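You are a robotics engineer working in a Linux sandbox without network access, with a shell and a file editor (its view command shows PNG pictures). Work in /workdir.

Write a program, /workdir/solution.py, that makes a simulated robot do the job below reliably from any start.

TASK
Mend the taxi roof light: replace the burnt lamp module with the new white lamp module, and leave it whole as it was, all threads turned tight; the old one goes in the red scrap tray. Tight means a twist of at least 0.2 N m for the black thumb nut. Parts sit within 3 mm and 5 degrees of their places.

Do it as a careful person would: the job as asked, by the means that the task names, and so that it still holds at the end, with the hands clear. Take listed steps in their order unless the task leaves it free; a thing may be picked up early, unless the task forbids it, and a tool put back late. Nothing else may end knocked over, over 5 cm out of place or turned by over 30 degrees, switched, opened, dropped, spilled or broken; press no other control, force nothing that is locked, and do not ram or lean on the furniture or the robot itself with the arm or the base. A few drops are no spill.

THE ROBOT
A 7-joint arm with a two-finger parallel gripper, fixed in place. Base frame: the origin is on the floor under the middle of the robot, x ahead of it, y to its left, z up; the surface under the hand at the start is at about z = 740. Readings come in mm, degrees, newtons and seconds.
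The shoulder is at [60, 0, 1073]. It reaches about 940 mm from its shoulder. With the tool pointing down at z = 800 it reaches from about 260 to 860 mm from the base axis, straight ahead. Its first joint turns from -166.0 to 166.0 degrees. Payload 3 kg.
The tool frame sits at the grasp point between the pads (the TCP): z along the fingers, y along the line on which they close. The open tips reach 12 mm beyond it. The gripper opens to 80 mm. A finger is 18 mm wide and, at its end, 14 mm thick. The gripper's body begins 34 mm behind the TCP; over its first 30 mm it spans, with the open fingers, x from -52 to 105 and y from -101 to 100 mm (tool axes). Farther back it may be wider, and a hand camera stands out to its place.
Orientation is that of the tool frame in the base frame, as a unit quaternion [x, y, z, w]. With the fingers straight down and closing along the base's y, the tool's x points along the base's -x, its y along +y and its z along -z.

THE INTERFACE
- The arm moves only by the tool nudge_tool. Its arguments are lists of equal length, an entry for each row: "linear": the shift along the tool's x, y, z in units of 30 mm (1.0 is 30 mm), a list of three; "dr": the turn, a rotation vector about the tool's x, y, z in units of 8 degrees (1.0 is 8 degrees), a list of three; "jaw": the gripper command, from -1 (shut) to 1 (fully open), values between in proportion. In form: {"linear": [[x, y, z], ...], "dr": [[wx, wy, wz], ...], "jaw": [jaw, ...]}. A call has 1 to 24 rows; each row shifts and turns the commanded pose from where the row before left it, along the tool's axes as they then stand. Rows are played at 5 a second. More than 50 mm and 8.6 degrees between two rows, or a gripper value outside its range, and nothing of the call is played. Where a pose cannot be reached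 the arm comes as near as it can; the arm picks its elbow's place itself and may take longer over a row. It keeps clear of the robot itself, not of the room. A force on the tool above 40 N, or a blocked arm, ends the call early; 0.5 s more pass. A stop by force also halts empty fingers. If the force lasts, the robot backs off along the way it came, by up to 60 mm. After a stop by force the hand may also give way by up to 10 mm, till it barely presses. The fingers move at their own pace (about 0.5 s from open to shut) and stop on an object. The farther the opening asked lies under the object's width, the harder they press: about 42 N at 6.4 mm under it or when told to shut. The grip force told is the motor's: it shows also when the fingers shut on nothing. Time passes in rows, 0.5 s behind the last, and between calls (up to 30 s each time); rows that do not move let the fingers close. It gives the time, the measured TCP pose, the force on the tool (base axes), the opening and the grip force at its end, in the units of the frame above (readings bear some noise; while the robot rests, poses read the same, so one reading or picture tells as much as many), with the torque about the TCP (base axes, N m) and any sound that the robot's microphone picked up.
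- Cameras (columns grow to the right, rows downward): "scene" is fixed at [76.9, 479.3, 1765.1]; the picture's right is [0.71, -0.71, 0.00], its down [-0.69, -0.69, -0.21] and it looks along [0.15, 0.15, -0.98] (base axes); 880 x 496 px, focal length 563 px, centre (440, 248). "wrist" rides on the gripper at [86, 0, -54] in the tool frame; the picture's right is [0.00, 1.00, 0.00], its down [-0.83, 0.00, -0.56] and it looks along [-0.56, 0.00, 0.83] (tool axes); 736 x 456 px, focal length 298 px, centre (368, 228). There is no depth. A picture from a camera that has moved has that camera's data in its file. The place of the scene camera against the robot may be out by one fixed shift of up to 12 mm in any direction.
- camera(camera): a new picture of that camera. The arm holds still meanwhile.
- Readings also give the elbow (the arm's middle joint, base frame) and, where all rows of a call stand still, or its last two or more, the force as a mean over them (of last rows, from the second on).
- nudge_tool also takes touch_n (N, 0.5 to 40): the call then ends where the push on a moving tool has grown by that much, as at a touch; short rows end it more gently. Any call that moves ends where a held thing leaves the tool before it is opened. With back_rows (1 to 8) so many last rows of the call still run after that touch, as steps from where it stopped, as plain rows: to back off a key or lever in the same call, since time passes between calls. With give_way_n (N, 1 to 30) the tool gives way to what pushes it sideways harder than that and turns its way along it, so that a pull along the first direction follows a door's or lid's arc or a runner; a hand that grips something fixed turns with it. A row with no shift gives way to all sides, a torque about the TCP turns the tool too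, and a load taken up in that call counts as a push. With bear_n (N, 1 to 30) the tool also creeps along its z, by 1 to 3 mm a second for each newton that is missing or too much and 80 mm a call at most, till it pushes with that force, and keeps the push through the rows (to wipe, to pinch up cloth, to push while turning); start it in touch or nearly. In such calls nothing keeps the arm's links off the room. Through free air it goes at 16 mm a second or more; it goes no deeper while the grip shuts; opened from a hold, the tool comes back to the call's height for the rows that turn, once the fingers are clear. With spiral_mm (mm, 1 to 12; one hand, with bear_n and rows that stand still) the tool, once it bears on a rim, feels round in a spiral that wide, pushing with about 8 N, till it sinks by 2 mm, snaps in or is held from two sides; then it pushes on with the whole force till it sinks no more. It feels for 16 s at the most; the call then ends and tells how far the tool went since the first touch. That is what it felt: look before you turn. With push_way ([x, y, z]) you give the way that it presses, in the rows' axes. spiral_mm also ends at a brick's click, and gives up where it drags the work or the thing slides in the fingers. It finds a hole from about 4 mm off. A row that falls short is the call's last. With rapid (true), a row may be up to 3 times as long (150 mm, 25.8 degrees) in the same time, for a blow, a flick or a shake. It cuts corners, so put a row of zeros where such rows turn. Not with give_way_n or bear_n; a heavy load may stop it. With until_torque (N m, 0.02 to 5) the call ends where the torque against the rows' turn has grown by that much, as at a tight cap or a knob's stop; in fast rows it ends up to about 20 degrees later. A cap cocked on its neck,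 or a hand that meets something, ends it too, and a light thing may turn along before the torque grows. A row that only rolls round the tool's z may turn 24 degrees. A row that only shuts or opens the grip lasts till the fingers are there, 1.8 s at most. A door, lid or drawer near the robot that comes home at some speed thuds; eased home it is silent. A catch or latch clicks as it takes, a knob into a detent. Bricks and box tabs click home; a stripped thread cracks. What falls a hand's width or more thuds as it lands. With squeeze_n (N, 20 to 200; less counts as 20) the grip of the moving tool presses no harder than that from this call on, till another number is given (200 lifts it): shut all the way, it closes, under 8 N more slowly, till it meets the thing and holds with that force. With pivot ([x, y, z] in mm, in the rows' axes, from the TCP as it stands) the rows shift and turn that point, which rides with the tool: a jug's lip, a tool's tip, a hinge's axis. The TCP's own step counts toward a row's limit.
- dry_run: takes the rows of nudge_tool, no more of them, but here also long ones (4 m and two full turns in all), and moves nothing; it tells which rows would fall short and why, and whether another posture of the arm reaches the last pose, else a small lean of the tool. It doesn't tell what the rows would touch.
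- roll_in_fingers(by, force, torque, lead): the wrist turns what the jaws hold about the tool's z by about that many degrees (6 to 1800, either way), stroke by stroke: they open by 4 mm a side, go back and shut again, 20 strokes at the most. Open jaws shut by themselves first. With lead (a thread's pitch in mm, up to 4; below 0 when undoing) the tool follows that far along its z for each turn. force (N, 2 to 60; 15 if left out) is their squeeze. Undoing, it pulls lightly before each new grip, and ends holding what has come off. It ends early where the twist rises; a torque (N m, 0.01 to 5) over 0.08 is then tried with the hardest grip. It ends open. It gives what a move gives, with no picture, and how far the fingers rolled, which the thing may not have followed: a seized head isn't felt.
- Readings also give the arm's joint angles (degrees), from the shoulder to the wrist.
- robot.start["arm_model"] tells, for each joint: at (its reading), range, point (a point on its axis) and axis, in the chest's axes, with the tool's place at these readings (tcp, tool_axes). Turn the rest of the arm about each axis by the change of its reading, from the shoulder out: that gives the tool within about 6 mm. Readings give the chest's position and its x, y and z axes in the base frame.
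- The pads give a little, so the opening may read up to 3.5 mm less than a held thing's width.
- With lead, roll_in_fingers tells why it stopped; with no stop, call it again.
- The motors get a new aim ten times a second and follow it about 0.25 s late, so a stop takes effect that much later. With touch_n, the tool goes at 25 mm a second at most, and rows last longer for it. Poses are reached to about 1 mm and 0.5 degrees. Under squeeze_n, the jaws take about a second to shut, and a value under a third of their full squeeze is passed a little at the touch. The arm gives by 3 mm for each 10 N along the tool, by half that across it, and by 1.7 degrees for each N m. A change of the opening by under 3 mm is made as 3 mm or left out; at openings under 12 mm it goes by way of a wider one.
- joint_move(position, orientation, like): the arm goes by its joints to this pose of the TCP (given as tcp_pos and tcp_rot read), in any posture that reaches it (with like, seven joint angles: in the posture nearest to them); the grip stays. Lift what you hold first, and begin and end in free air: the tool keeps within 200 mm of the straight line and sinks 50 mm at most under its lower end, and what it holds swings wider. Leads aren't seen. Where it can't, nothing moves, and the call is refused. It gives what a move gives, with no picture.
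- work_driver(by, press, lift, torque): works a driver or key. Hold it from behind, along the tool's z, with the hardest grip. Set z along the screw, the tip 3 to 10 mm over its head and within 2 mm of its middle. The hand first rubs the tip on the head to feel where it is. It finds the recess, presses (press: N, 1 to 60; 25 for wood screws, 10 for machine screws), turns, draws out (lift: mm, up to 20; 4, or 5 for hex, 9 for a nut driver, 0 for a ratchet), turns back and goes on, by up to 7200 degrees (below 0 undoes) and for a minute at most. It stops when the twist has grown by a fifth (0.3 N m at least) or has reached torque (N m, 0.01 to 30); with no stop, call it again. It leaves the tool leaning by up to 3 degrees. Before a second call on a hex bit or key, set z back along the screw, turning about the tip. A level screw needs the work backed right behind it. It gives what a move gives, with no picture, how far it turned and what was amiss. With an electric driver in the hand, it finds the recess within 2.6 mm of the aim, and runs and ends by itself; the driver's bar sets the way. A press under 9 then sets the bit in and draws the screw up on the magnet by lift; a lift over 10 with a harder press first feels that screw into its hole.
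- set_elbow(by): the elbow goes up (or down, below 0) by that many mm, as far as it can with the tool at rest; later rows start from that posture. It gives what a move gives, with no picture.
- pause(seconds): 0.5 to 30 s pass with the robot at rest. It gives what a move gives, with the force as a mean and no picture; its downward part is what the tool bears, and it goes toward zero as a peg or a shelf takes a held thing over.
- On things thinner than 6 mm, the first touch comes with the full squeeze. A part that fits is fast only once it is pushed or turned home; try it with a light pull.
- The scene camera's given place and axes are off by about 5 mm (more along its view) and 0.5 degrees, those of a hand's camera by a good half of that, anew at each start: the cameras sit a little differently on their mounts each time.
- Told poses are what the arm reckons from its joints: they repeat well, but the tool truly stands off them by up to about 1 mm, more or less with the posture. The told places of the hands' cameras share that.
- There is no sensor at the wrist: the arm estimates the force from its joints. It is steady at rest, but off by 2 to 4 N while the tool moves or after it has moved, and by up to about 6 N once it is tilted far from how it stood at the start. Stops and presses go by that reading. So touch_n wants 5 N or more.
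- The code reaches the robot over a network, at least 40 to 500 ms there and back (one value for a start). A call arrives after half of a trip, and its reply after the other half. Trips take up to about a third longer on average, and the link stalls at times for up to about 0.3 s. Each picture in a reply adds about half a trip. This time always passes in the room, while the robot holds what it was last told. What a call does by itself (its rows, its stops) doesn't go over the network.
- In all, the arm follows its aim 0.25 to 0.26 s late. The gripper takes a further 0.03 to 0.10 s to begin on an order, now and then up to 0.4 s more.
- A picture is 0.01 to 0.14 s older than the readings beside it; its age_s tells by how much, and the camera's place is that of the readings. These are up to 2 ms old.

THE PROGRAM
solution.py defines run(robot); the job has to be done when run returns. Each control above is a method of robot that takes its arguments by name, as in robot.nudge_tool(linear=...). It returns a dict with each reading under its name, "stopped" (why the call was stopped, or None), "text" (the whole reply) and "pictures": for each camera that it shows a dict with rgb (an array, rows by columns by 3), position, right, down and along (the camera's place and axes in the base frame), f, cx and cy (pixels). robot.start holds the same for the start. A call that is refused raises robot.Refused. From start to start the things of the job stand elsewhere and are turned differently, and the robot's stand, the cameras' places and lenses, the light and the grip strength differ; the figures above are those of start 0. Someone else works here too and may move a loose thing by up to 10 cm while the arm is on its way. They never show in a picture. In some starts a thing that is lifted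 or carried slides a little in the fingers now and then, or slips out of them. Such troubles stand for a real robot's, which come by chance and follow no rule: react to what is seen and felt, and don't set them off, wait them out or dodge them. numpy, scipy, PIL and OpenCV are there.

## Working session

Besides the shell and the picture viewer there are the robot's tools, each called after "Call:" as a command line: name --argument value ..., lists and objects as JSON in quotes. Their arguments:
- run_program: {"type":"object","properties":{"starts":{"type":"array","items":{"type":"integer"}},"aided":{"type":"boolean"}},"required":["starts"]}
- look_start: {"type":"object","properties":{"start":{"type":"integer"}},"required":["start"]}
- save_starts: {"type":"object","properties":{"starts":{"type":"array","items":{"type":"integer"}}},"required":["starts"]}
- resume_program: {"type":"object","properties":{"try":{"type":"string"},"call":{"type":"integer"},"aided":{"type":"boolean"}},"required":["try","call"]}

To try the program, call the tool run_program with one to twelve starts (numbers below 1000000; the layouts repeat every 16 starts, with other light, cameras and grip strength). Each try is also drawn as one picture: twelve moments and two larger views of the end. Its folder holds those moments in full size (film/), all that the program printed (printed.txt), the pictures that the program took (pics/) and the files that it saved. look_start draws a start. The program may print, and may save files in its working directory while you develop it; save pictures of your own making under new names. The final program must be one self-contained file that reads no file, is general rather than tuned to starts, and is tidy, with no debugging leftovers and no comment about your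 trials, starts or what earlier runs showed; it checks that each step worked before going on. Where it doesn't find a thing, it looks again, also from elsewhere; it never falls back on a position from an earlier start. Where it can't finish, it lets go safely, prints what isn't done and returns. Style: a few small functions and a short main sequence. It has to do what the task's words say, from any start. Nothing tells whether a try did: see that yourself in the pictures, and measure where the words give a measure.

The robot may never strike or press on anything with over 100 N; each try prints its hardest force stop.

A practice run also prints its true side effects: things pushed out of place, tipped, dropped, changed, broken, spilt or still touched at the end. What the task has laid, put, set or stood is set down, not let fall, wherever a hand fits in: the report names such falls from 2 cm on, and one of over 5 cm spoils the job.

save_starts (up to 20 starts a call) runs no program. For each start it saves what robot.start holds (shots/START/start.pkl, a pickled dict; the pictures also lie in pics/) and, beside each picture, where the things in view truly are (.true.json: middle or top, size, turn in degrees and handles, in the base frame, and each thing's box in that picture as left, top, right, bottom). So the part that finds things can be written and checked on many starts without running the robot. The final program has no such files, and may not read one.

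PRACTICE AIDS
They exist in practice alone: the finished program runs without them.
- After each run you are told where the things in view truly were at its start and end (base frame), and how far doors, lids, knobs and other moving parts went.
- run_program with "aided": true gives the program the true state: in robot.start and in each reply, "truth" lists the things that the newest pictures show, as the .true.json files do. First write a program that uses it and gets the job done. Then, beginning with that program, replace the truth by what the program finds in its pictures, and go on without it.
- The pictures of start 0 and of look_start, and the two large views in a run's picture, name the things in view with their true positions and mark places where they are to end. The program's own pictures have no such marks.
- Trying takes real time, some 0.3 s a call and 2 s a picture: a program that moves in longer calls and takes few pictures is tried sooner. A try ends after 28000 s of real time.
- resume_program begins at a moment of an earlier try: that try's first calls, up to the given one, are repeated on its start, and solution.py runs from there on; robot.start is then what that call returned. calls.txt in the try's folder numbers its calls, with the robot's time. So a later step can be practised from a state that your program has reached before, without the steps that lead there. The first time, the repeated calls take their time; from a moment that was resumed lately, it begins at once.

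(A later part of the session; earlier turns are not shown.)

View /workdir/dev/sc0.png

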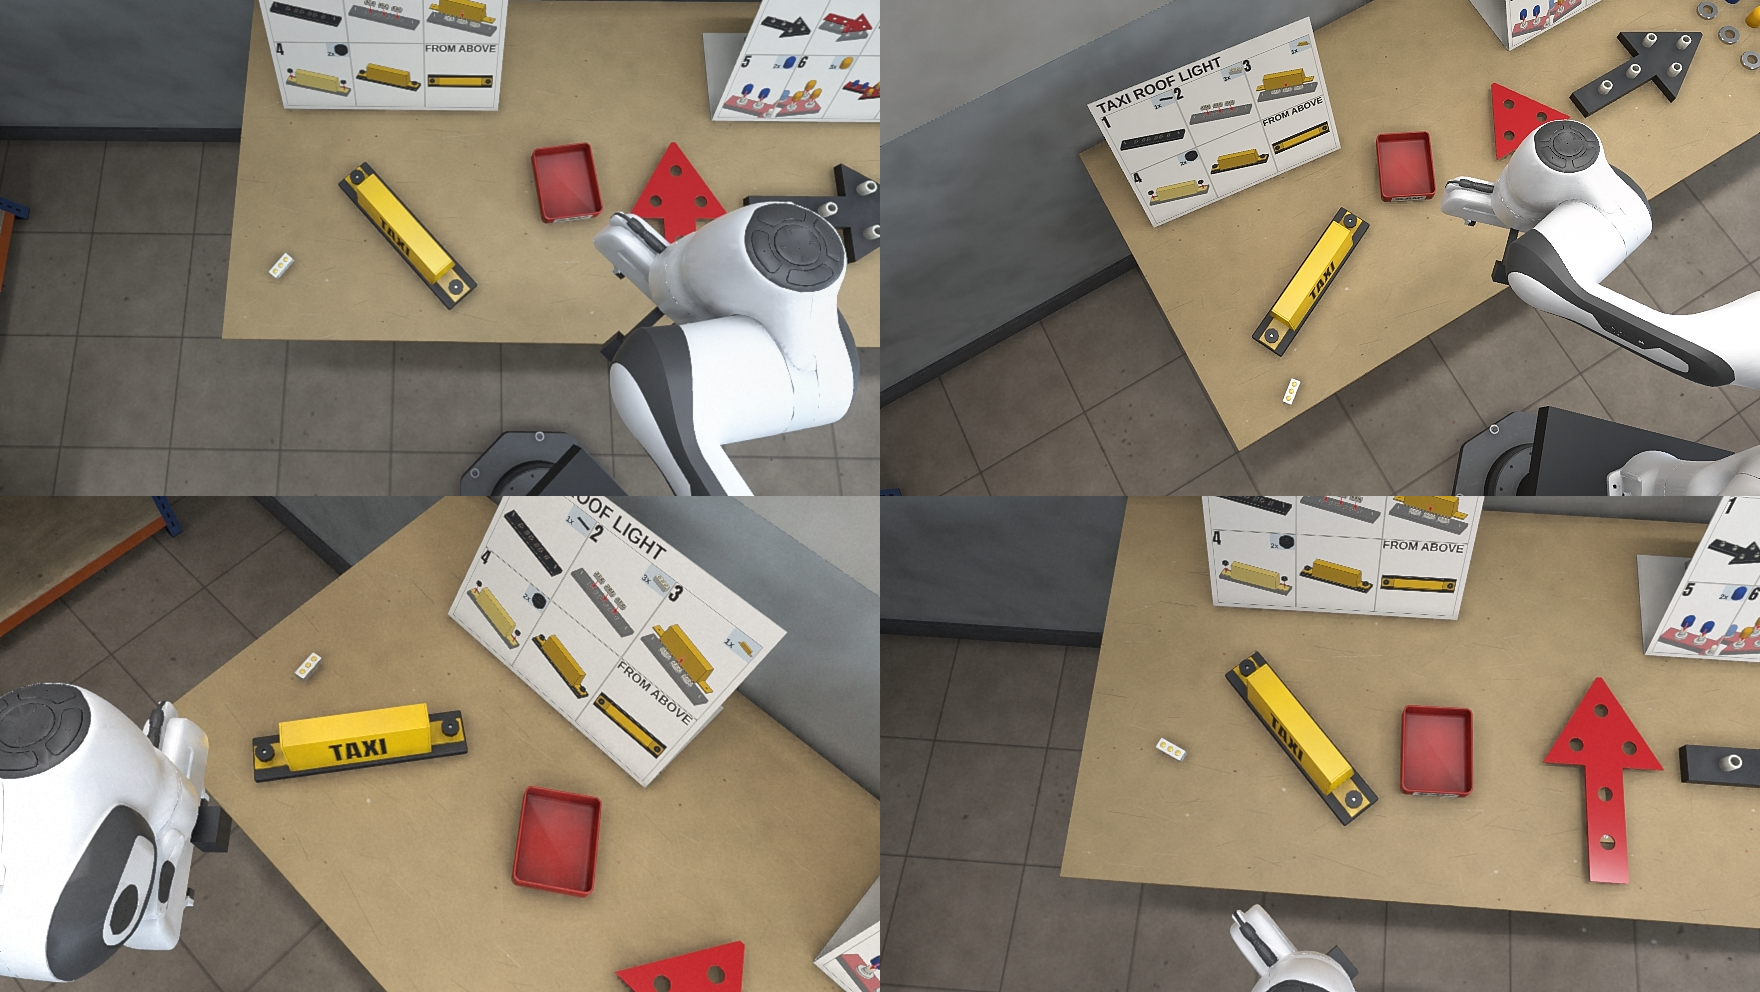

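View /workdir/dev/sc1.png

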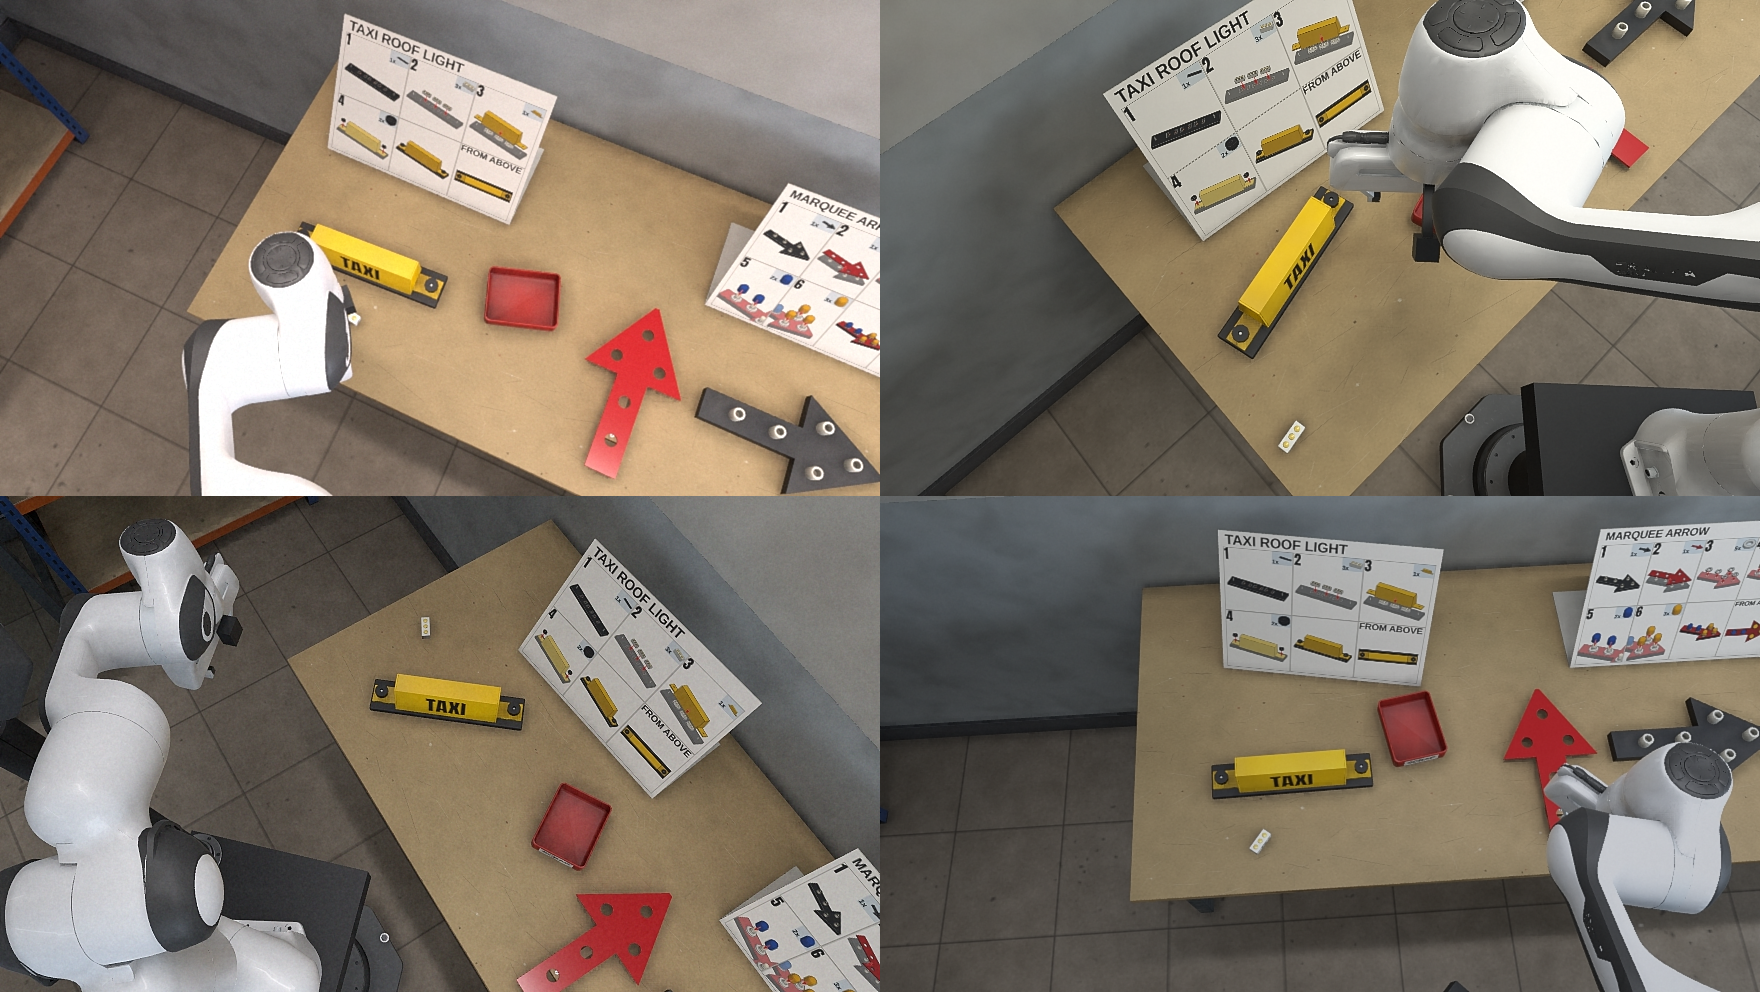

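View /workdir/dev/sc2.png

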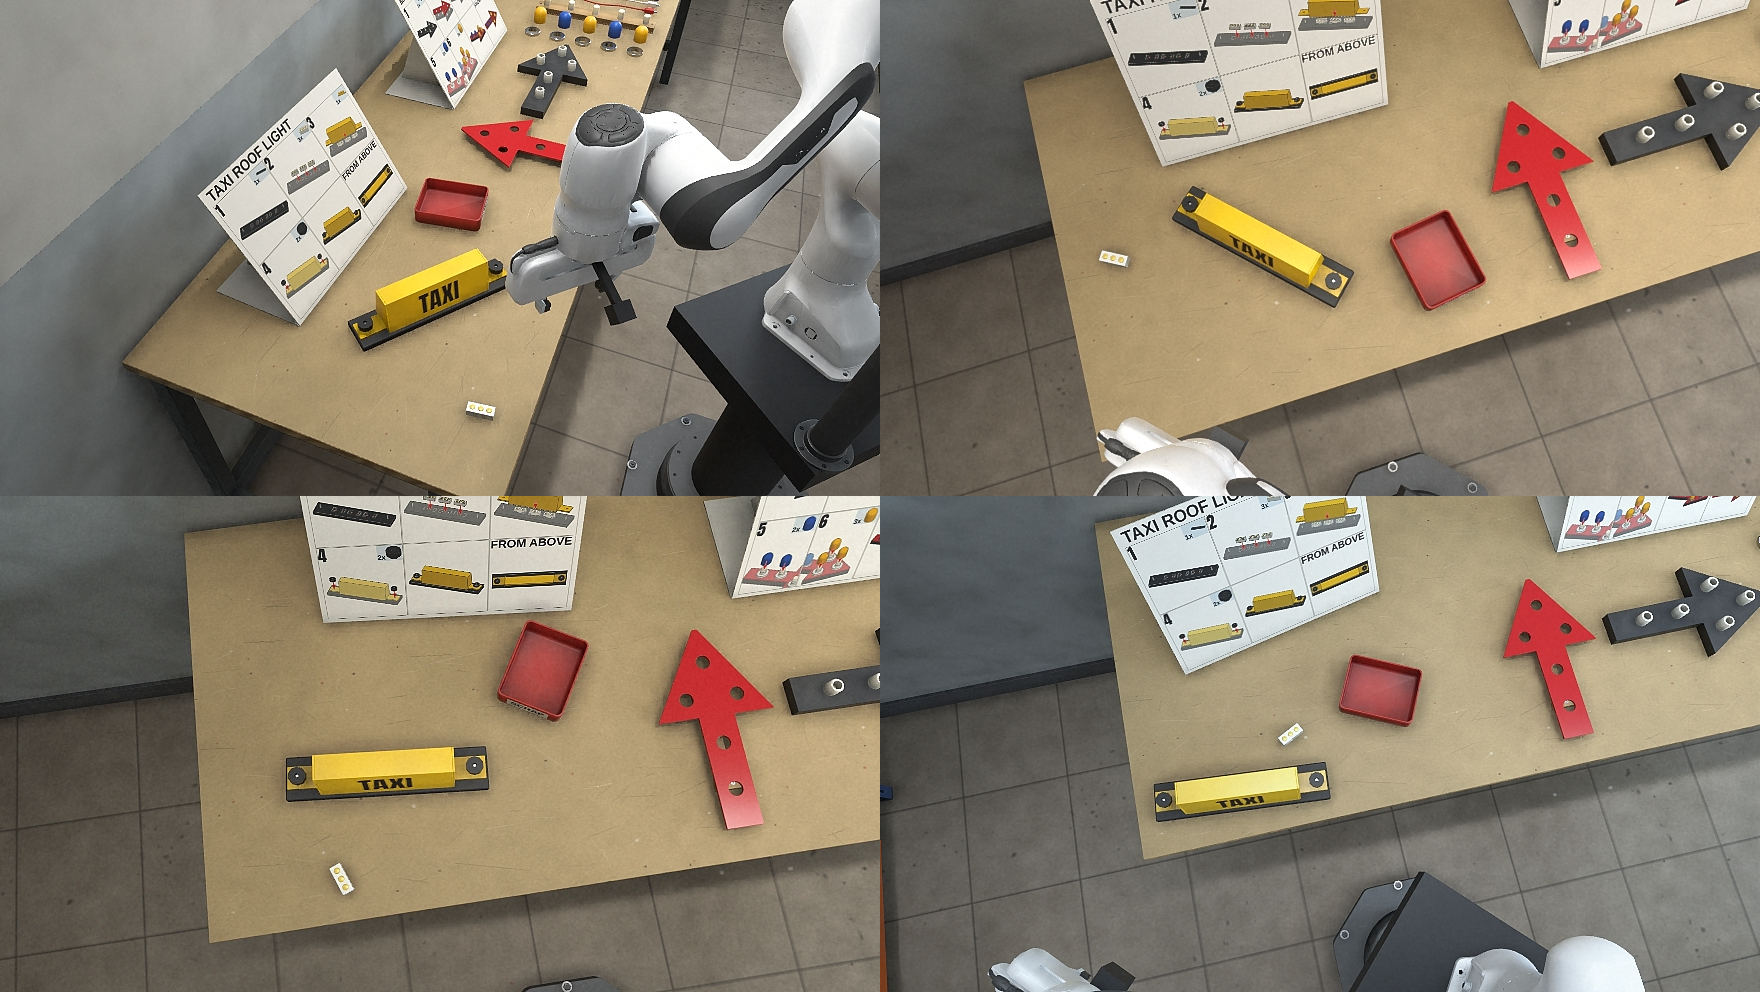

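View /workdir/dev/sc3.png

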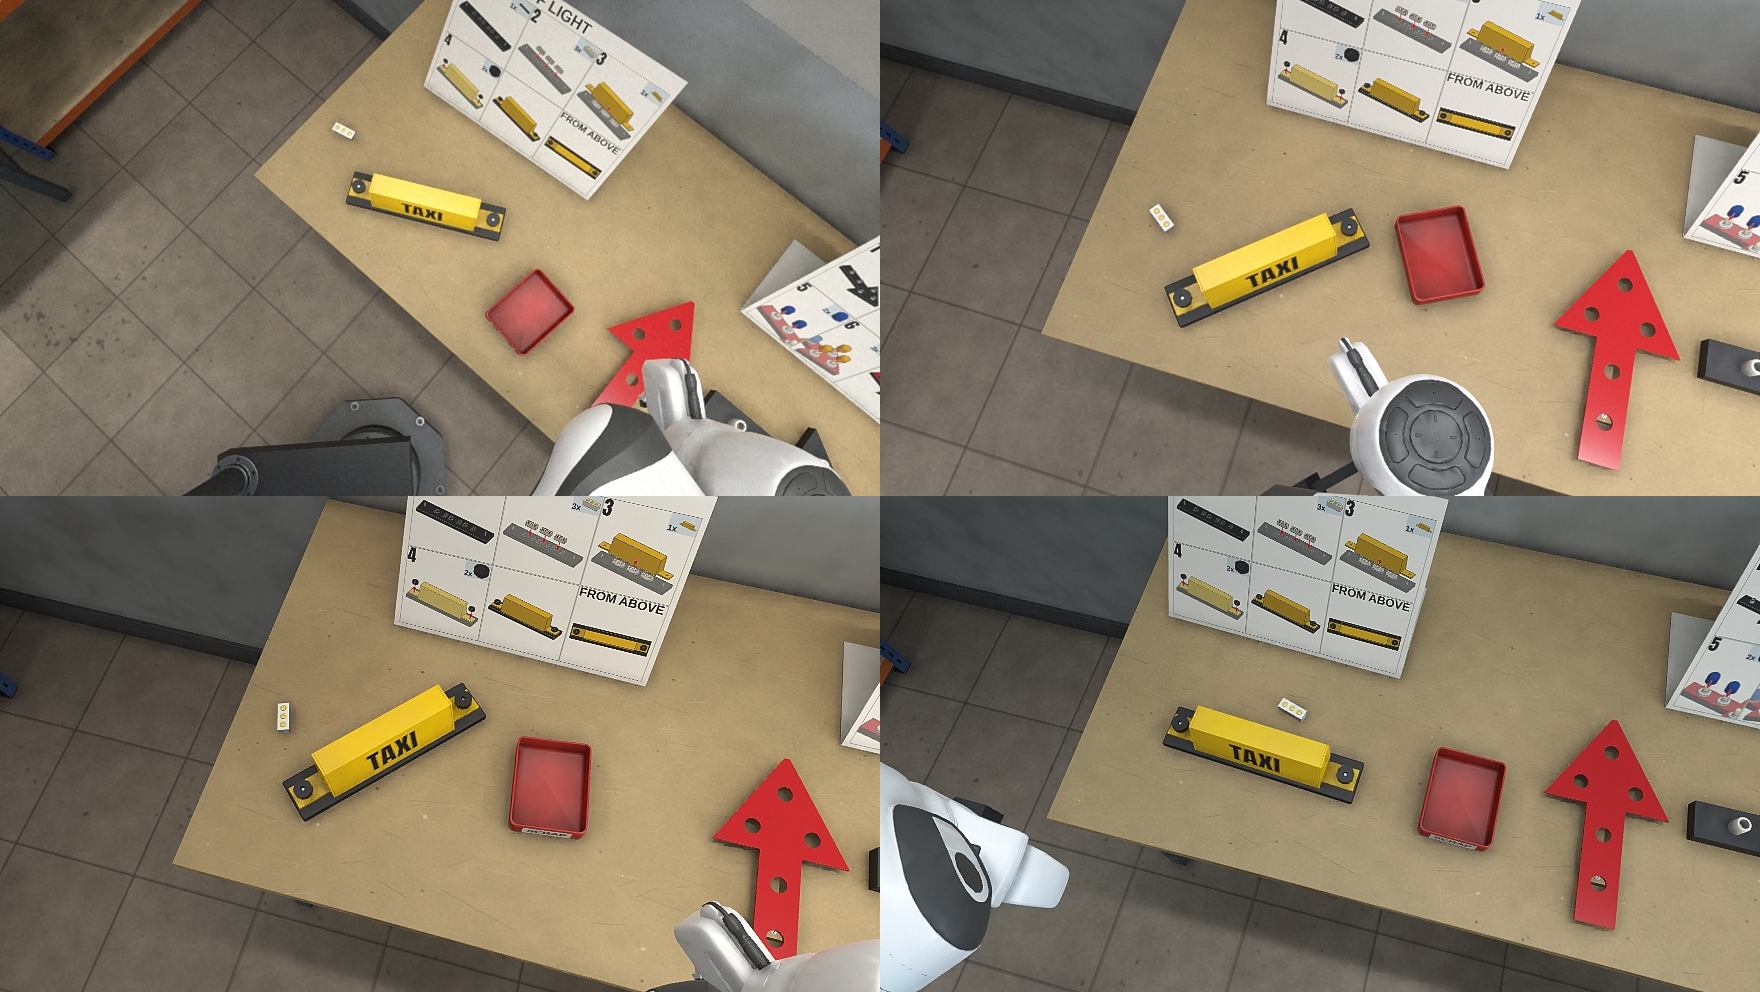

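```bash
cd /workdir; cat > dev/lib0.py <<'E'
import numpy as np, cv2, pickle
from scipy.spatial.transform import Rotation as Rot
UP=np.array([0,0,1.])
def unit(a): return np.array([np.cos(np.radians(a)),np.sin(np.radians(a)),0.])
def down(yaw,lean=0):
    x=unit(yaw); z=-UP
    return Rot.from_matrix(np.column_stack([x,np.cross(z,x),z]))*Rot.from_rotvec([0,np.radians(lean),0])
class Arm:
    def __init__(s,robot):
        s.r=robot; s.take(robot.start); s.jaw=min(1,s.last['gripper_width']/40-1) if s.last['grip_force']<2 else -1; s.n=0
    def take(s,o):
        s.last=o; s.p=np.array(o['tcp_pos']); s.R=Rot.from_quat(o['tcp_rot']); return o
    def rows(s,poses,jaw=None,**kw):
        if jaw is not None: s.jaw=jaw
        p,R=s.p,s.R; L=[];D=[]
        for q,Q in poses:
            L.append((R.inv().apply(np.array(q)-p)/30).tolist()); D.append(((R.inv()*Q).as_rotvec(degrees=True)/8).tolist()); p,R=np.array(q),Q
        return s.take(s.r.nudge_tool(linear=L,dr=D,jaw=[s.jaw]*len(L),**kw))
    def go(s,p,R=None,step=40,jaw=None,**kw):
        p=np.array(p,float); R=s.R if R is None else R
        while True:
            rv=(s.R.inv()*R).as_rotvec()
            n=max(1,int(np.ceil(max(np.linalg.norm(p-s.p)/step,np.degrees(np.linalg.norm(rv))/8))))
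            o=s.rows([(s.p+(p-s.p)*k/n,s.R*Rot.from_rotvec(rv*k/n)) for k in range(1,min(n,24)+1)],jaw,**kw)
            if n<=24 or o['stopped']: return o
    def grip(s,w,**kw):
        s.jaw=w/40-1
        return s.take(s.r.nudge_tool(linear=[[0,0,0]],dr=[[0,0,0]],jaw=[s.jaw],**kw))
    def jm(s,p,R,**kw):
        return s.take(s.r.joint_move(position=list(map(float,p)),orientation=R.as_quat().tolist(),**kw))
    def pic(s,name,cam='wrist'):
        o=s.r.camera(camera=cam); pickle.dump((o,s.last['tcp_pos'],s.last['tcp_rot']),open(f'{name}.pkl','wb')); return o
    def say(s,t=''):
        o=s.last; print(t,{k:o.get(k) for k in ['clock','tcp_pos','ft_force','wrist_torque','gripper_width','grip_force','stopped']})
def truth(o,name): return [t for t in o['truth'] if t['name']==name]
E
cat > dev/e1.py <<'E'
def run(robot):
    a=Arm(robot)
    print(robot.start['truth'])
    T=robot.start['truth']
    if isinstance(T,dict): robot.start['truth']=T['things']
    nuts=[np.array(t['centre']) for t in truth(robot.start,'black thumb nut')]
    nuts.sort(key=lambda p:np.linalg.norm(p[:2]))
    n=nuts[0]; d=nuts[0]-nuts[1]; yaw=np.degrees(np.arctan2(d[1],d[0]))
    o=a.go([n[0],n[1],900],down(yaw)); print(o['text'],o.keys(),o['pictures'].keys())
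    a.pic('a')
    u=unit(yaw)
    o=a.go(n+u*30+UP*50,down(yaw)); print(n+u*30+UP*50,o['text'])
    a.pic('b')
    o=a.go(n+u*60+UP*20,down(yaw,-20)); print(o['text'])
    a.pic('c'); a.pic('cs','scene')
    o=a.go(n+UP*80,down(yaw))
    o=a.go(n+UP*45,down(yaw-90)); print(o['text'])
    a.pic('d'); a.pic('ds','scene')
    o=a.go(n+UP*45+unit(yaw-90)*70,down(yaw-90))
    o=a.go(n+UP*25+unit(yaw-90)*60,down(yaw-90,-25)); print(o['text'])
    a.pic('e')
    a.go(a.p+UP*100,down(yaw-90))
    m=truth(robot.start,'white lamp module')[0]; c=np.array(m['centre'])
    a.go(c+UP*120,down(m['yaw']))
    a.go(c+UP*25,down(m['yaw'])); a.pic('f'); a.say()
    a.go(c+UP*25,down(m['yaw']+90,-20)); a.pic('g'); a.say()
    a.go(c+UP*150,down(m['yaw']+90))
E
cat dev/lib0.py dev/e1.py > solution.py
```

```text
(no output)
```

Call:
run_program --starts '[0]' --aided true

```text
start 0: the program ran to its end; ended at 24 s after 21 calls; force stops 0; side effects: none; picture: runs/002_start0/film.png
truly, at the start (base frame, mm): roof light base middle [207.0, 703.0, 756.0], turned -93.0 degrees; yellow taxi hood middle [207.0, 703.0, 789.0], turned -93.0 degrees; white lamp module middle [1.0, 820.0, 747.0], turned -173.0 degrees; black thumb nut middle [214.0, 841.0, 767.0], turned -93.0 degrees; black thumb nut middle [201.0, 565.0, 767.0], turned -93.0 degrees; red scrap tray top [488.0, 562.0, 744.0], turned -37.0 degrees; red arrow face middle [578.0, 359.0, 758.0], turned 45.0 degrees; red scrap tray middle [488.0, 562.0, 757.0], turned -37.0 degrees
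truly, at the end (base frame, mm): roof light base middle [227.0, 702.0, 756.0], turned -86.0 degrees; yellow taxi hood middle [227.0, 702.0, 789.0], turned -86.0 degrees; white lamp module middle [1.0, 820.0, 747.0], turned -173.0 degrees; black thumb nut middle [218.0, 839.0, 767.0], turned -86.0 degrees; black thumb nut middle [235.0, 564.0, 767.0], turned -86.0 degrees; red scrap tray top [488.0, 562.0, 744.0], turned -37.0 degrees; roof light leaflet middle [427.0, 976.0, 873.0], turned -45.0 degrees
z of: [150.0, -230.0]
chest position: [-0.0, 0.1, 1073.0]
chest axes: [[1.0, 0.0, 0.0], [0.0, 1.0, 0.0], [0.0, 0.0, 1.0]] dict_keys(['stopped', 'text', 'clock', 'tcp_pos', 'tcp_rot', 'ft_force', 'wrist_torque', 'gripper_width', 'grip_force', 'joint angles', 'elbow', "joints allow a turn about the tool's z of", 'chest position', 'chest axes', 'truth', 'pictures']) dict_keys([])
[199.58852137 535.03322293 817.        ] clock: 4.6
tcp_pos: [199.7, 534.9, 817.3]
tcp_rot: [-0.69, 0.724, 0.002, 0.0]
ft_force: [0.9, 1.5, -0.1]
wrist_torque: [-0.42, -0.02, 0.14]
gripper_width: 80.1
grip_force: 0.0
joint angles: [72.0, 25.4, 3.1, 126.3, -2.3, 28.2, -10.3]
elbow: [121.0, 201.2, 1322.7]
joints allow a turn about the tool's z of: [160.0, -240.0]
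chest position: [-0.0, 0.0, 1073.0]
chest axes: [[1.0, 0.0, 0.0], [0.0, 1.0, 0.0001], [0.0, -0.0001, 1.0]]
clock: 6.0
tcp_pos: [197.5, 505.3, 786.7]
tcp_rot: [-0.681, 0.71, 0.122, 0.129]
ft_force: [0.4, 3.0, -0.6]
wrist_torque: [-0.42, -0.12, 0.17]
gripper_width: 80.1
grip_force: 0.0
joint angles: [60.8, 28.4, 12.5, 141.8, 1.1, -9.4, -18.0]
elbow: [152.1, 202.1, 1312.9]
joints allow a turn about the tool's z of: [200.0, -260.0]
chest position: [-0.1, 0.2, 1073.0]
chest axes: [[1.0, 0.0, 0.0], [0.0, 1.0, -0.0001], [0.0, 0.0001, 1.0]]
clock: 10.6
tcp_pos: [198.6, 565.1, 810.6]
tcp_rot: [0.025, 1.0, 0.004, -0.003]
ft_force: [-3.7, 1.0, 3.3]
wrist_torque: [-0.33, 0.0, 0.42]
gripper_width: 79.8
grip_force: 0.2
joint angles: [90.2, 30.5, -13.4, 119.8, 14.0, 30.9, 69.4]
elbow: [78.0, 230.0, 1304.9]
joints allow a turn about the tool's z of: [70.0, -320.0]
chest position: [-0.2, 0.1, 1073.0]
chest axes: [[1.0, 0.0, 0.0002], [0.0, 1.0, 0.0], [-0.0002, 0.0, 1.0]]
clock: 13.6
tcp_pos: [139.9, 568.4, 792.3]
tcp_rot: [0.024, 0.976, -0.007, 0.218]
ft_force: [0.1, 1.8, 0.0]
wrist_torque: [-0.33, -0.05, -0.05]
gripper_width: 80.1
grip_force: 0.0
joint angles: [120.2, 38.3, -33.5, 120.4, -10.4, 29.1, 104.3]
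elbow: [-26.0, 239.0, 1278.0]
joints allow a turn about the tool's z of: [20.0, -340.0]
chest position: [-0.0, 0.1, 1073.0]
chest axes: [[1.0, 0.0001, 0.0], [-0.0001, 1.0, 0.0], [0.0, 0.0, 1.0]]
 {'clock': 18.6, 'tcp_pos': [9.1, 805.4, 858.2], 'ft_force': [0.8, 0.6, -0.9], 'wrist_torque': [-0.31, 0.13, 0.26], 'gripper_width': 80.1, 'grip_force': 0.0, 'stopped': None}
 {'clock': 21.9, 'tcp_pos': [0.1, 819.8, 772.4], 'ft_force': [-0.8, 1.9, 0.4], 'wrist_torque': [-0.45, -0.16, 0.09], 'gripper_width': 80.1, 'grip_force': 0.1, 'stopped': None}
```

```bash
cd /workdir/runs/002_start0; ls . pics; cut -c1-300 calls.txt; head -c 1500 printed.txt; cat > /workdir/dev/mont.py <<'E'
import sys,cv2,numpy as np
out=sys.argv[1]; cols=int(sys.argv[2]); fs=sys.argv[3:]
ims=[cv2.imread(f) for f in fs]
h=max(i.shape[0] for i in ims); w=max(i.shape[1] for i in ims)
rows=(len(ims)+cols-1)//cols
M=np.zeros((rows*h,cols*w,3),np.uint8)
for k,(i,f) in enumerate(zip(ims,fs)):
    cv2.putText(i,f[-30:],(4,14),0,0.45,(0,255,0),1)
    M[k//cols*h:k//cols*h+i.shape[0],k%cols*w:k%cols*w+i.shape[1]]=i
cv2.imwrite(out,M)
E
python3 /workdir/dev/mont.py /workdir/dev/m.png 2 $(ls pics/*wrist.png | tail -n 7 | head -n 5) $(ls pics/*wrist.png | tail -n 1)
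```

```text
.:
a.pkl
b.pkl
c.pkl
calls.txt
cs.pkl
d.pkl
ds.pkl
e.pkl
f.pkl
film
film.png
g.pkl
pics
printed.txt
solution.py

pics:
000_scene.json
000_scene.png
000_wrist.json
000_wrist.png
002_wrist.json
002_wrist.png
004_wrist.json
004_wrist.png
007_wrist.json
007_wrist.png
008_scene.json
008_scene.png
011_wrist.json
011_wrist.png
012_scene.json
012_scene.png
015_wrist.json
015_wrist.png
020_wrist.json
020_wrist.png
022_wrist.json
022_wrist.png
1 3.0 s nudge_tool
2 3.2 s camera
3 4.6 s nudge_tool
4 4.7 s camera
5 6.0 s nudge_tool
6 6.1 s camera
7 6.3 s camera
8 7.6 s nudge_tool
9 10.6 s nudge_tool
10 10.8 s camera
11 11.0 s camera
12 12.1 s nudge_tool
13 13.6 s nudge_tool
14 13.7 s camera
15 15.2 s nudge_tool
16 17.8 s nudge_tool
17 18.6 s nudge_tool
18 18.7 s camera
19 21.9 s nudge_tool
20 22.0 s camera
21 23.8 s nudge_tool
[{'name': 'roof light base', 'centre': [207.0, 703.0, 756.0], 'size': [320.0, 70.0, 32.0], 'yaw': -93.0, 'tilt': 0, 'foot_top_z': [740.0, 772.0]}, {'name': 'yellow taxi hood', 'centre': [207.0, 703.0, 789.0], 'size': [312.0, 58.0, 70.0], 'yaw': -93.0, 'tilt': 0, 'foot_top_z': [754.0, 824.0]}, {'name': 'white lamp module', 'centre': [1.0, 820.0, 747.0], 'size': [46.0, 18.0, 15.0], 'yaw': -173.0, 'tilt': 0, 'foot_top_z': [740.0, 755.0]}, {'name': 'black thumb nut', 'centre': [214.0, 841.0, 767.0], 'size': [28.0, 27.0, 17.0], 'yaw': -93.0, 'tilt': 0, 'foot_top_z': [759.0, 776.0]}, {'name': 'black thumb nut', 'centre': [201.0, 565.0, 767.0], 'size': [28.0, 27.0, 17.0], 'yaw': -93.0, 'tilt': 0, 'foot_top_z': [759.0, 776.0]}, {'name': 'red scrap tray', 'top': [488.0, 562.0, 744.0], 'size': [104.0, 134.0], 'yaw': -37.0}, {'name': 'red arrow face', 'centre': [578.0, 359.0, 758.0], 'size': [330.0, 190.0, 5.0], 'yaw': 45.0, 'tilt': 0, 'foot_top_z': [756.0, 761.0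]}, {'name': 'red scrap tray', 'centre': [488.0, 562.0, 757.0], 'size': [110.0, 140.0, 35.0], 'yaw': -37.0, 'tilt': 0, 'foot_top_z': [740.0, 775.0]}]
clock: 3.0
tcp_pos: [201.3, 565.1, 899.7]
tcp_rot: [-0.69, 0.724, -0.003, -0.001]
ft_force: [-0.5, 2.5, 1.2]
wrist_torque: [-0.39, -0.16, -0.08]
gripper_width: 80.1
grip_force: 0.0
joint angles: [70.6, 19.3, 5.5, 120.0, -3.1, 41.0, -9.2]
elbow: [112.9, 173.8, 1344.0]
joints allow a turn about the tool's z of: [150.0, -230.0]
chest position: [-0.0, 0.1, 1073.0]
chest axes: [[1.0, 0.
```

View /workdir/dev/m.png

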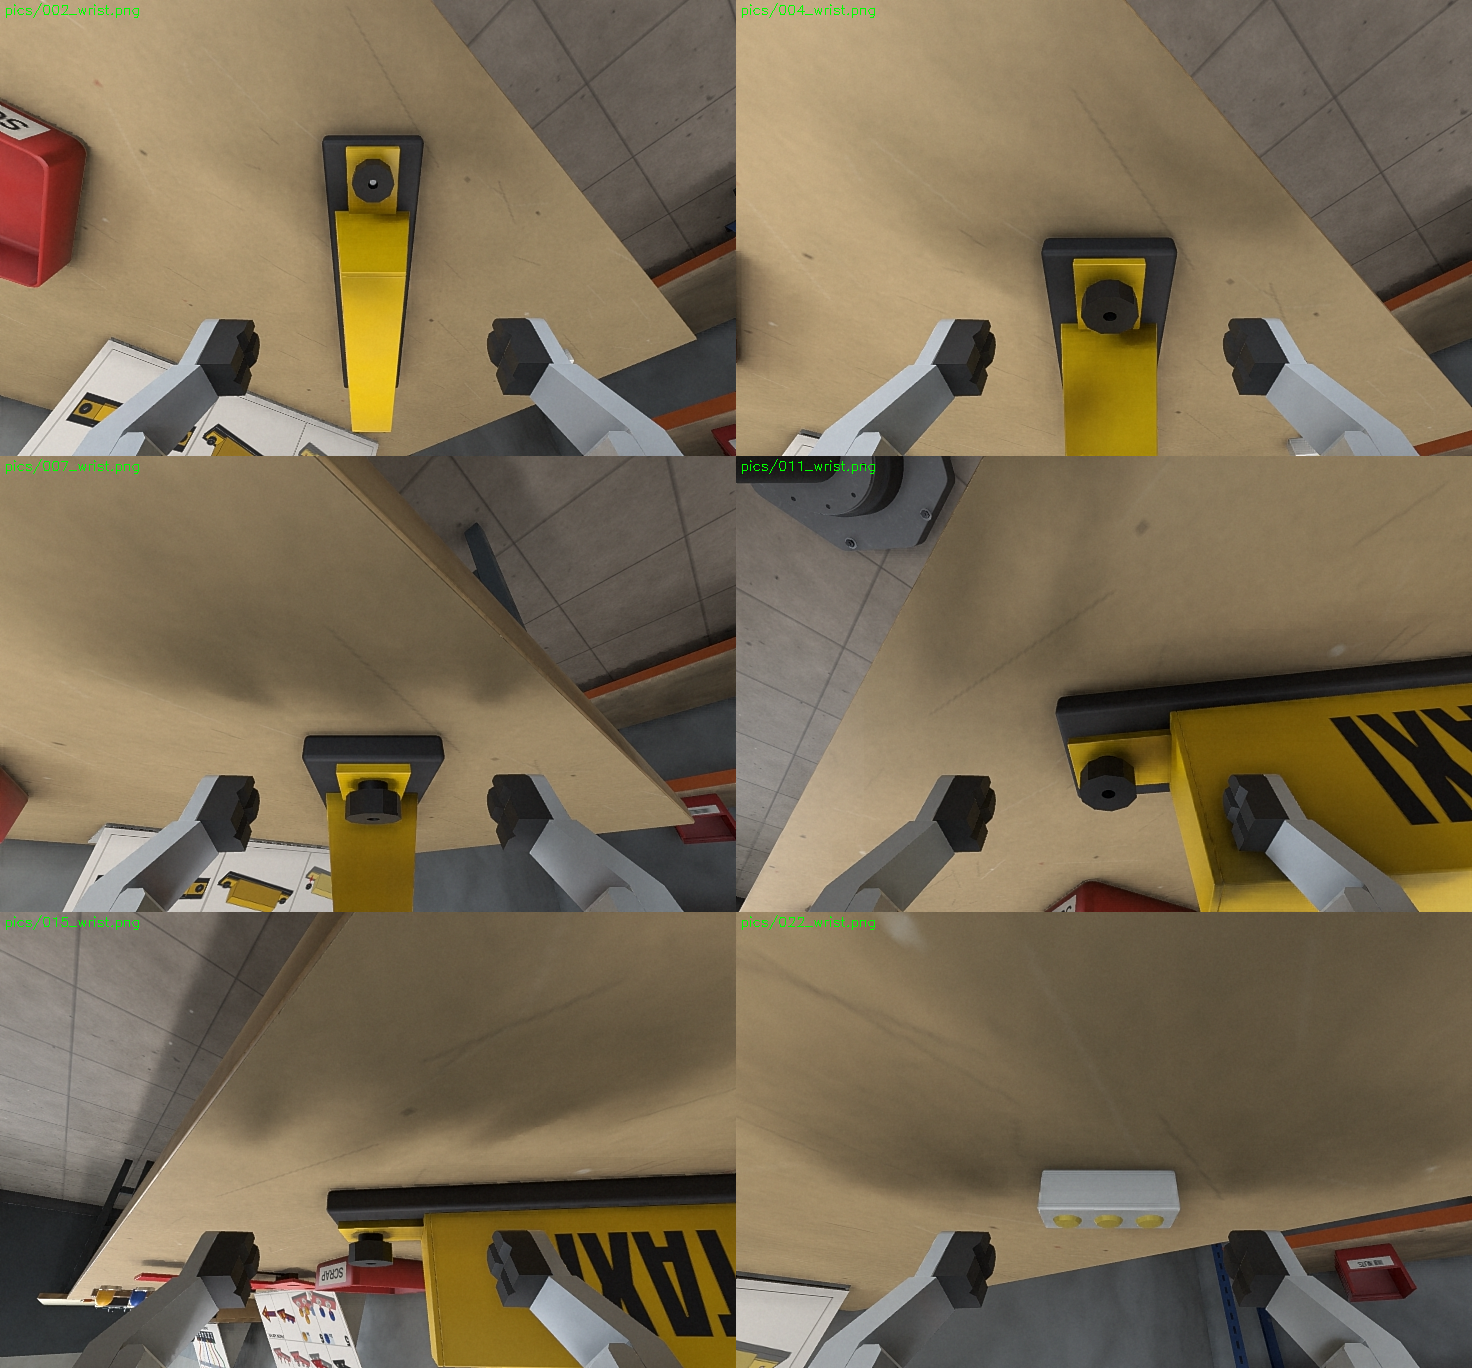

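```bash
cd /workdir/runs/002_start0; python3 - <<'E'
import cv2,numpy as np
a=cv2.imread('pics/008_scene.png')[130:430,330:680]; b=cv2.imread('pics/012_scene.png')[130:430,300:650]
c=cv2.imread('pics/015_wrist.png')[260:360,320:437]; d=cv2.imread('pics/002_wrist.png')[125:225,315:432]
r=lambda i:cv2.resize(i,(700,600),interpolation=cv2.INTER_CUBIC)
cv2.imwrite('/workdir/dev/m.png',np.vstack([np.hstack([r(a),r(b)]),np.hstack([r(c),r(d)])]))
E
```

```text
(no output)
```

View /workdir/dev/m.png

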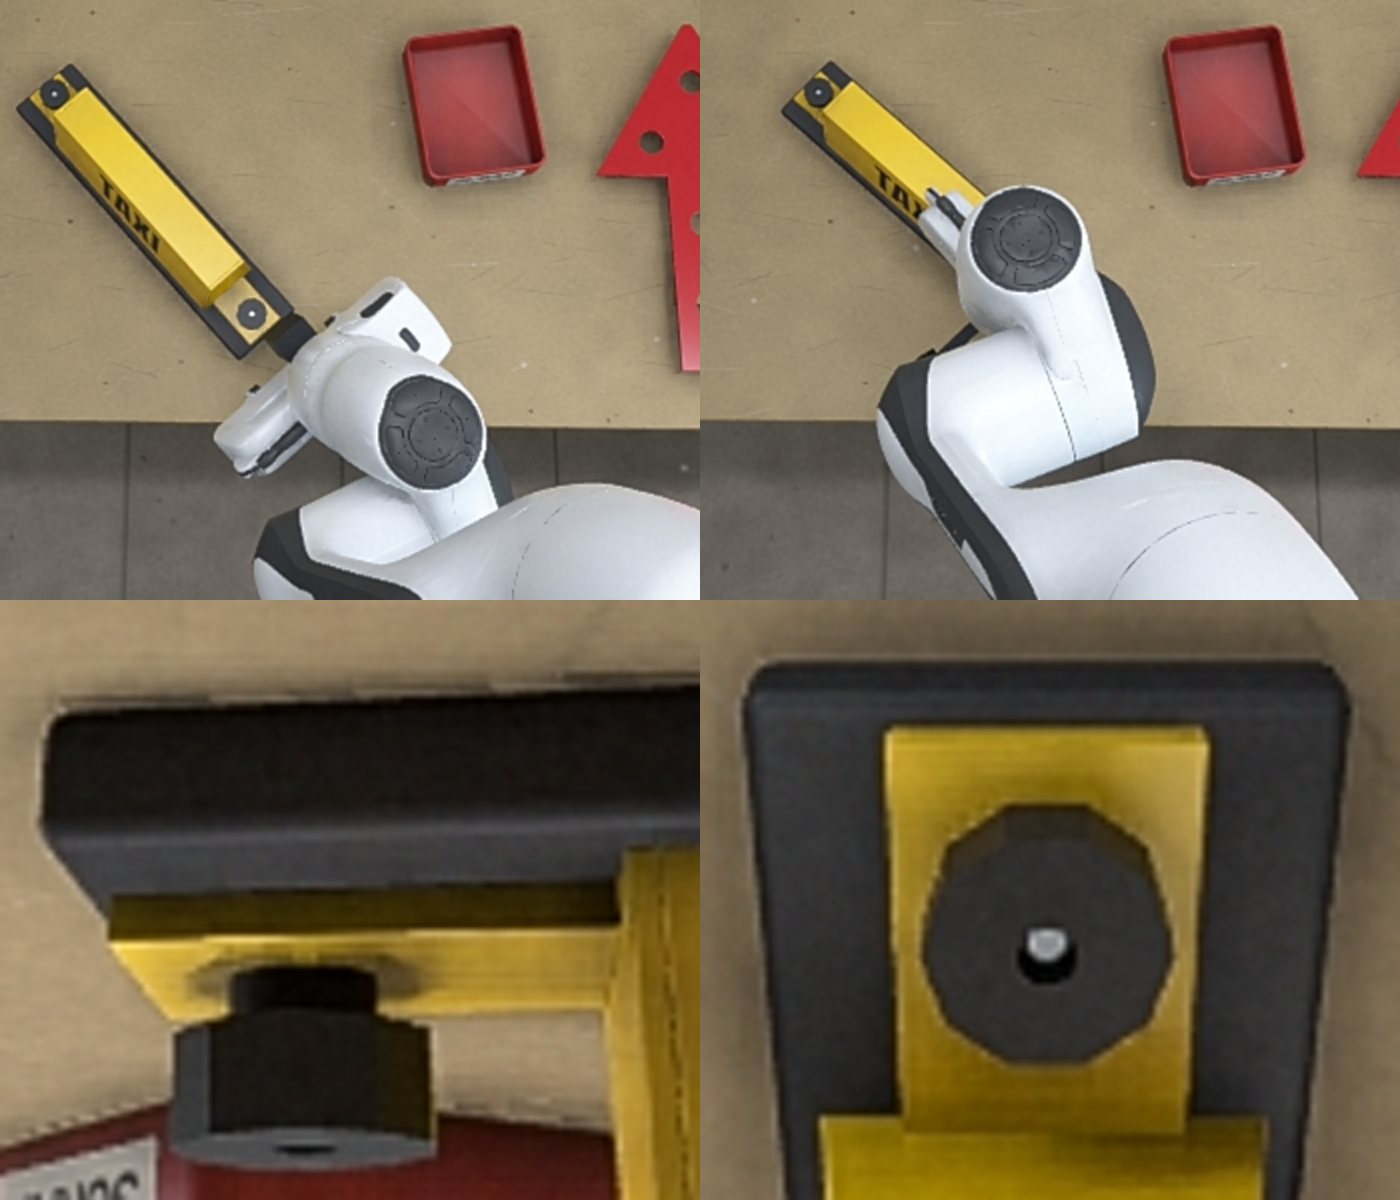

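View /workdir/runs/002_start0/film.png

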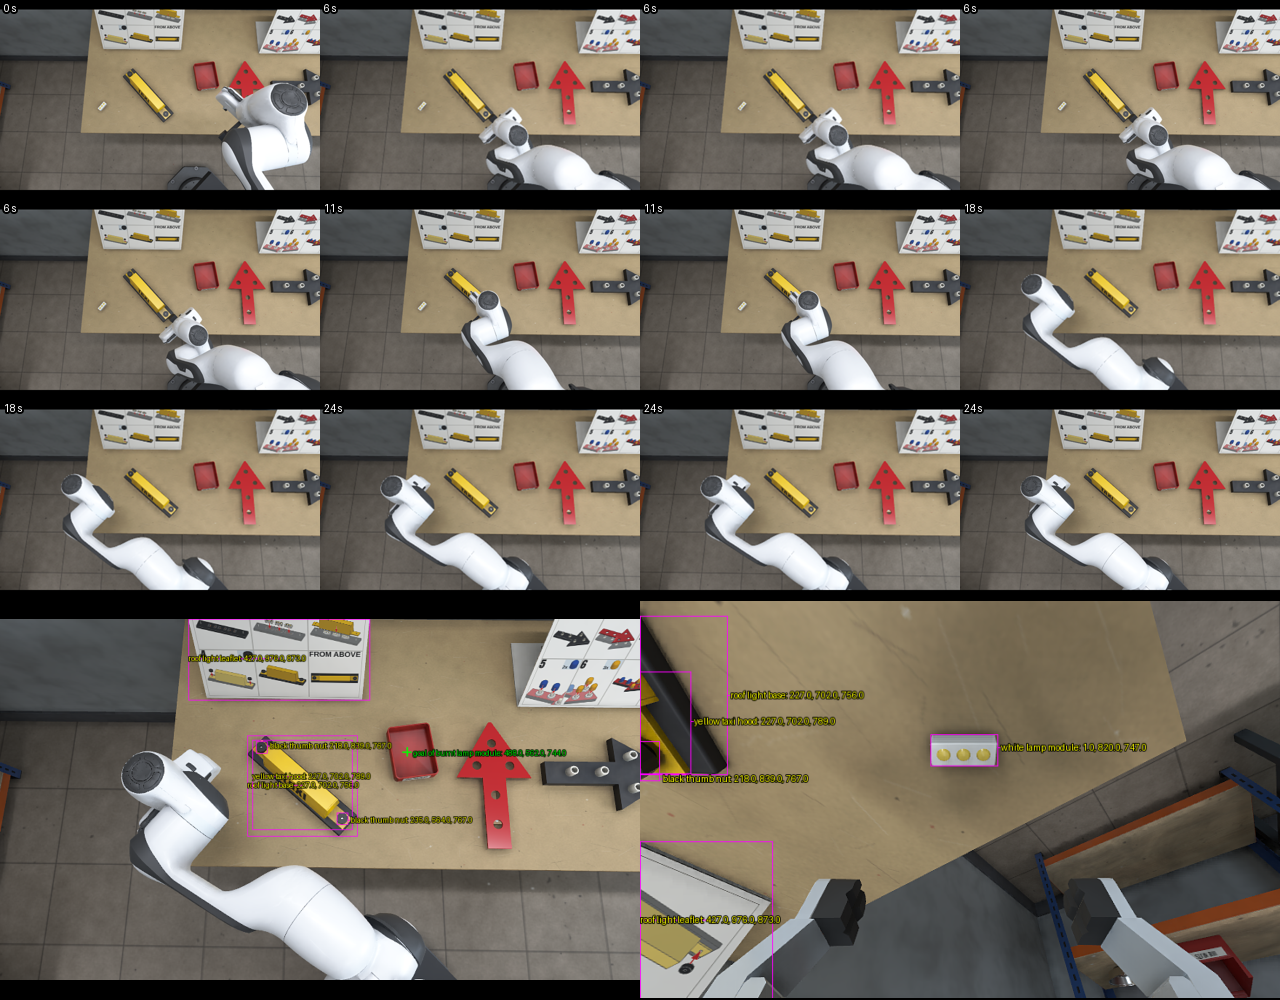

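```bash
cd /workdir/runs/002_start0; cat > /workdir/dev/geo.py <<'E'
import pickle,numpy as np,cv2,json
def load(f,cam='wrist'):
    o=pickle.load(open(f,'rb'))
    if isinstance(o,tuple): o=o[0]
    return o['pictures'][cam],o
def loadpng(f):
    c=json.load(open(f[:-4]+'.json')); c={k:np.array(v) if isinstance(v,list) else v for k,v in c.items()}; c['rgb']=cv2.imread(f)[:,:,::-1].copy(); return c
def bp(c,u,v,z):
    d=np.array(c['along'])+np.array(c['right'])*(u-c['cx'])/c['f']+np.array(c['down'])*(v-c['cy'])/c['f']
    p=np.array(c['position']); return p+d*(z-p[2])/d[2]
E
python3 - <<'E'
import sys; sys.path.insert(0,'/workdir/dev')
from geo import *
np.set_printoptions(precision=1,suppress=True)
c,o=load('a.pkl'); print({k:v for k,v in c.items() if k!='rgb'}); print(o.keys(), o['text'])
u=np.array([np.cos(np.radians(-92.7)),np.sin(np.radians(-92.7))]); v=np.array([-u[1],u[0]])
def L(px,py,z):
    p=bp(c,px,py,z)[:2]-[207.4,703]; return np.array([p@u,p@v])
for n,a in dict(hb1=(335.3,211.2,754),hb2=(409.6,211.5,754),ht1=(341,274,824),ht2=(406,274,824),hf1=(352,431,824),hf2=(391,431,824),t1=(346,148.5,759),t2=(400,148.5,759),nut=(373,185.5,776),stud=(372.8,182.5,772),b1=(322.5,140,754),b2=(423.5,140,754)).items(): print(n,L(*a))
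E
python3 - <<'E'
import cv2,numpy as np
r=lambda i:cv2.resize(i,(660,540),interpolation=cv2.INTER_CUBIC)
a=cv2.imread('/workdir/shots/6/pics/000_scene.png')[30:210,90:310]
b=cv2.imread('/workdir/shots/2/pics/000_scene.png')[190:460,0:330]
cv2.imwrite('/workdir/dev/m.png',np.hstack([r(a),r(b)]))
E
```

```text
{'position': array([197.2, 478.9, 954.4]), 'right': array([-1.,  0., -0.]), 'down': array([0. , 0.8, 0.6]), 'along': array([ 0. ,  0.6, -0.8]), 'f': 298.3, 'cx': 368.0, 'cy': 228.0, 'age_s': 0.037}
dict_keys(['stopped', 'text', 'taken', 'truth', 'pictures']) taken
hb1 [105.   26.6]
hb2 [104.9 -31.4]
ht1 [103.7  16.7]
ht2 [103.9 -21.5]
hf1 [-102.1   16.2]
hf2 [-101.7  -21.7]
t1 [156.8  15.9]
t2 [156.9 -20.3]
nut [137.8  -2.3]
stud [138.1  -2.2]
b1 [160.9  31.9]
b2 [161.  -36.3]
```

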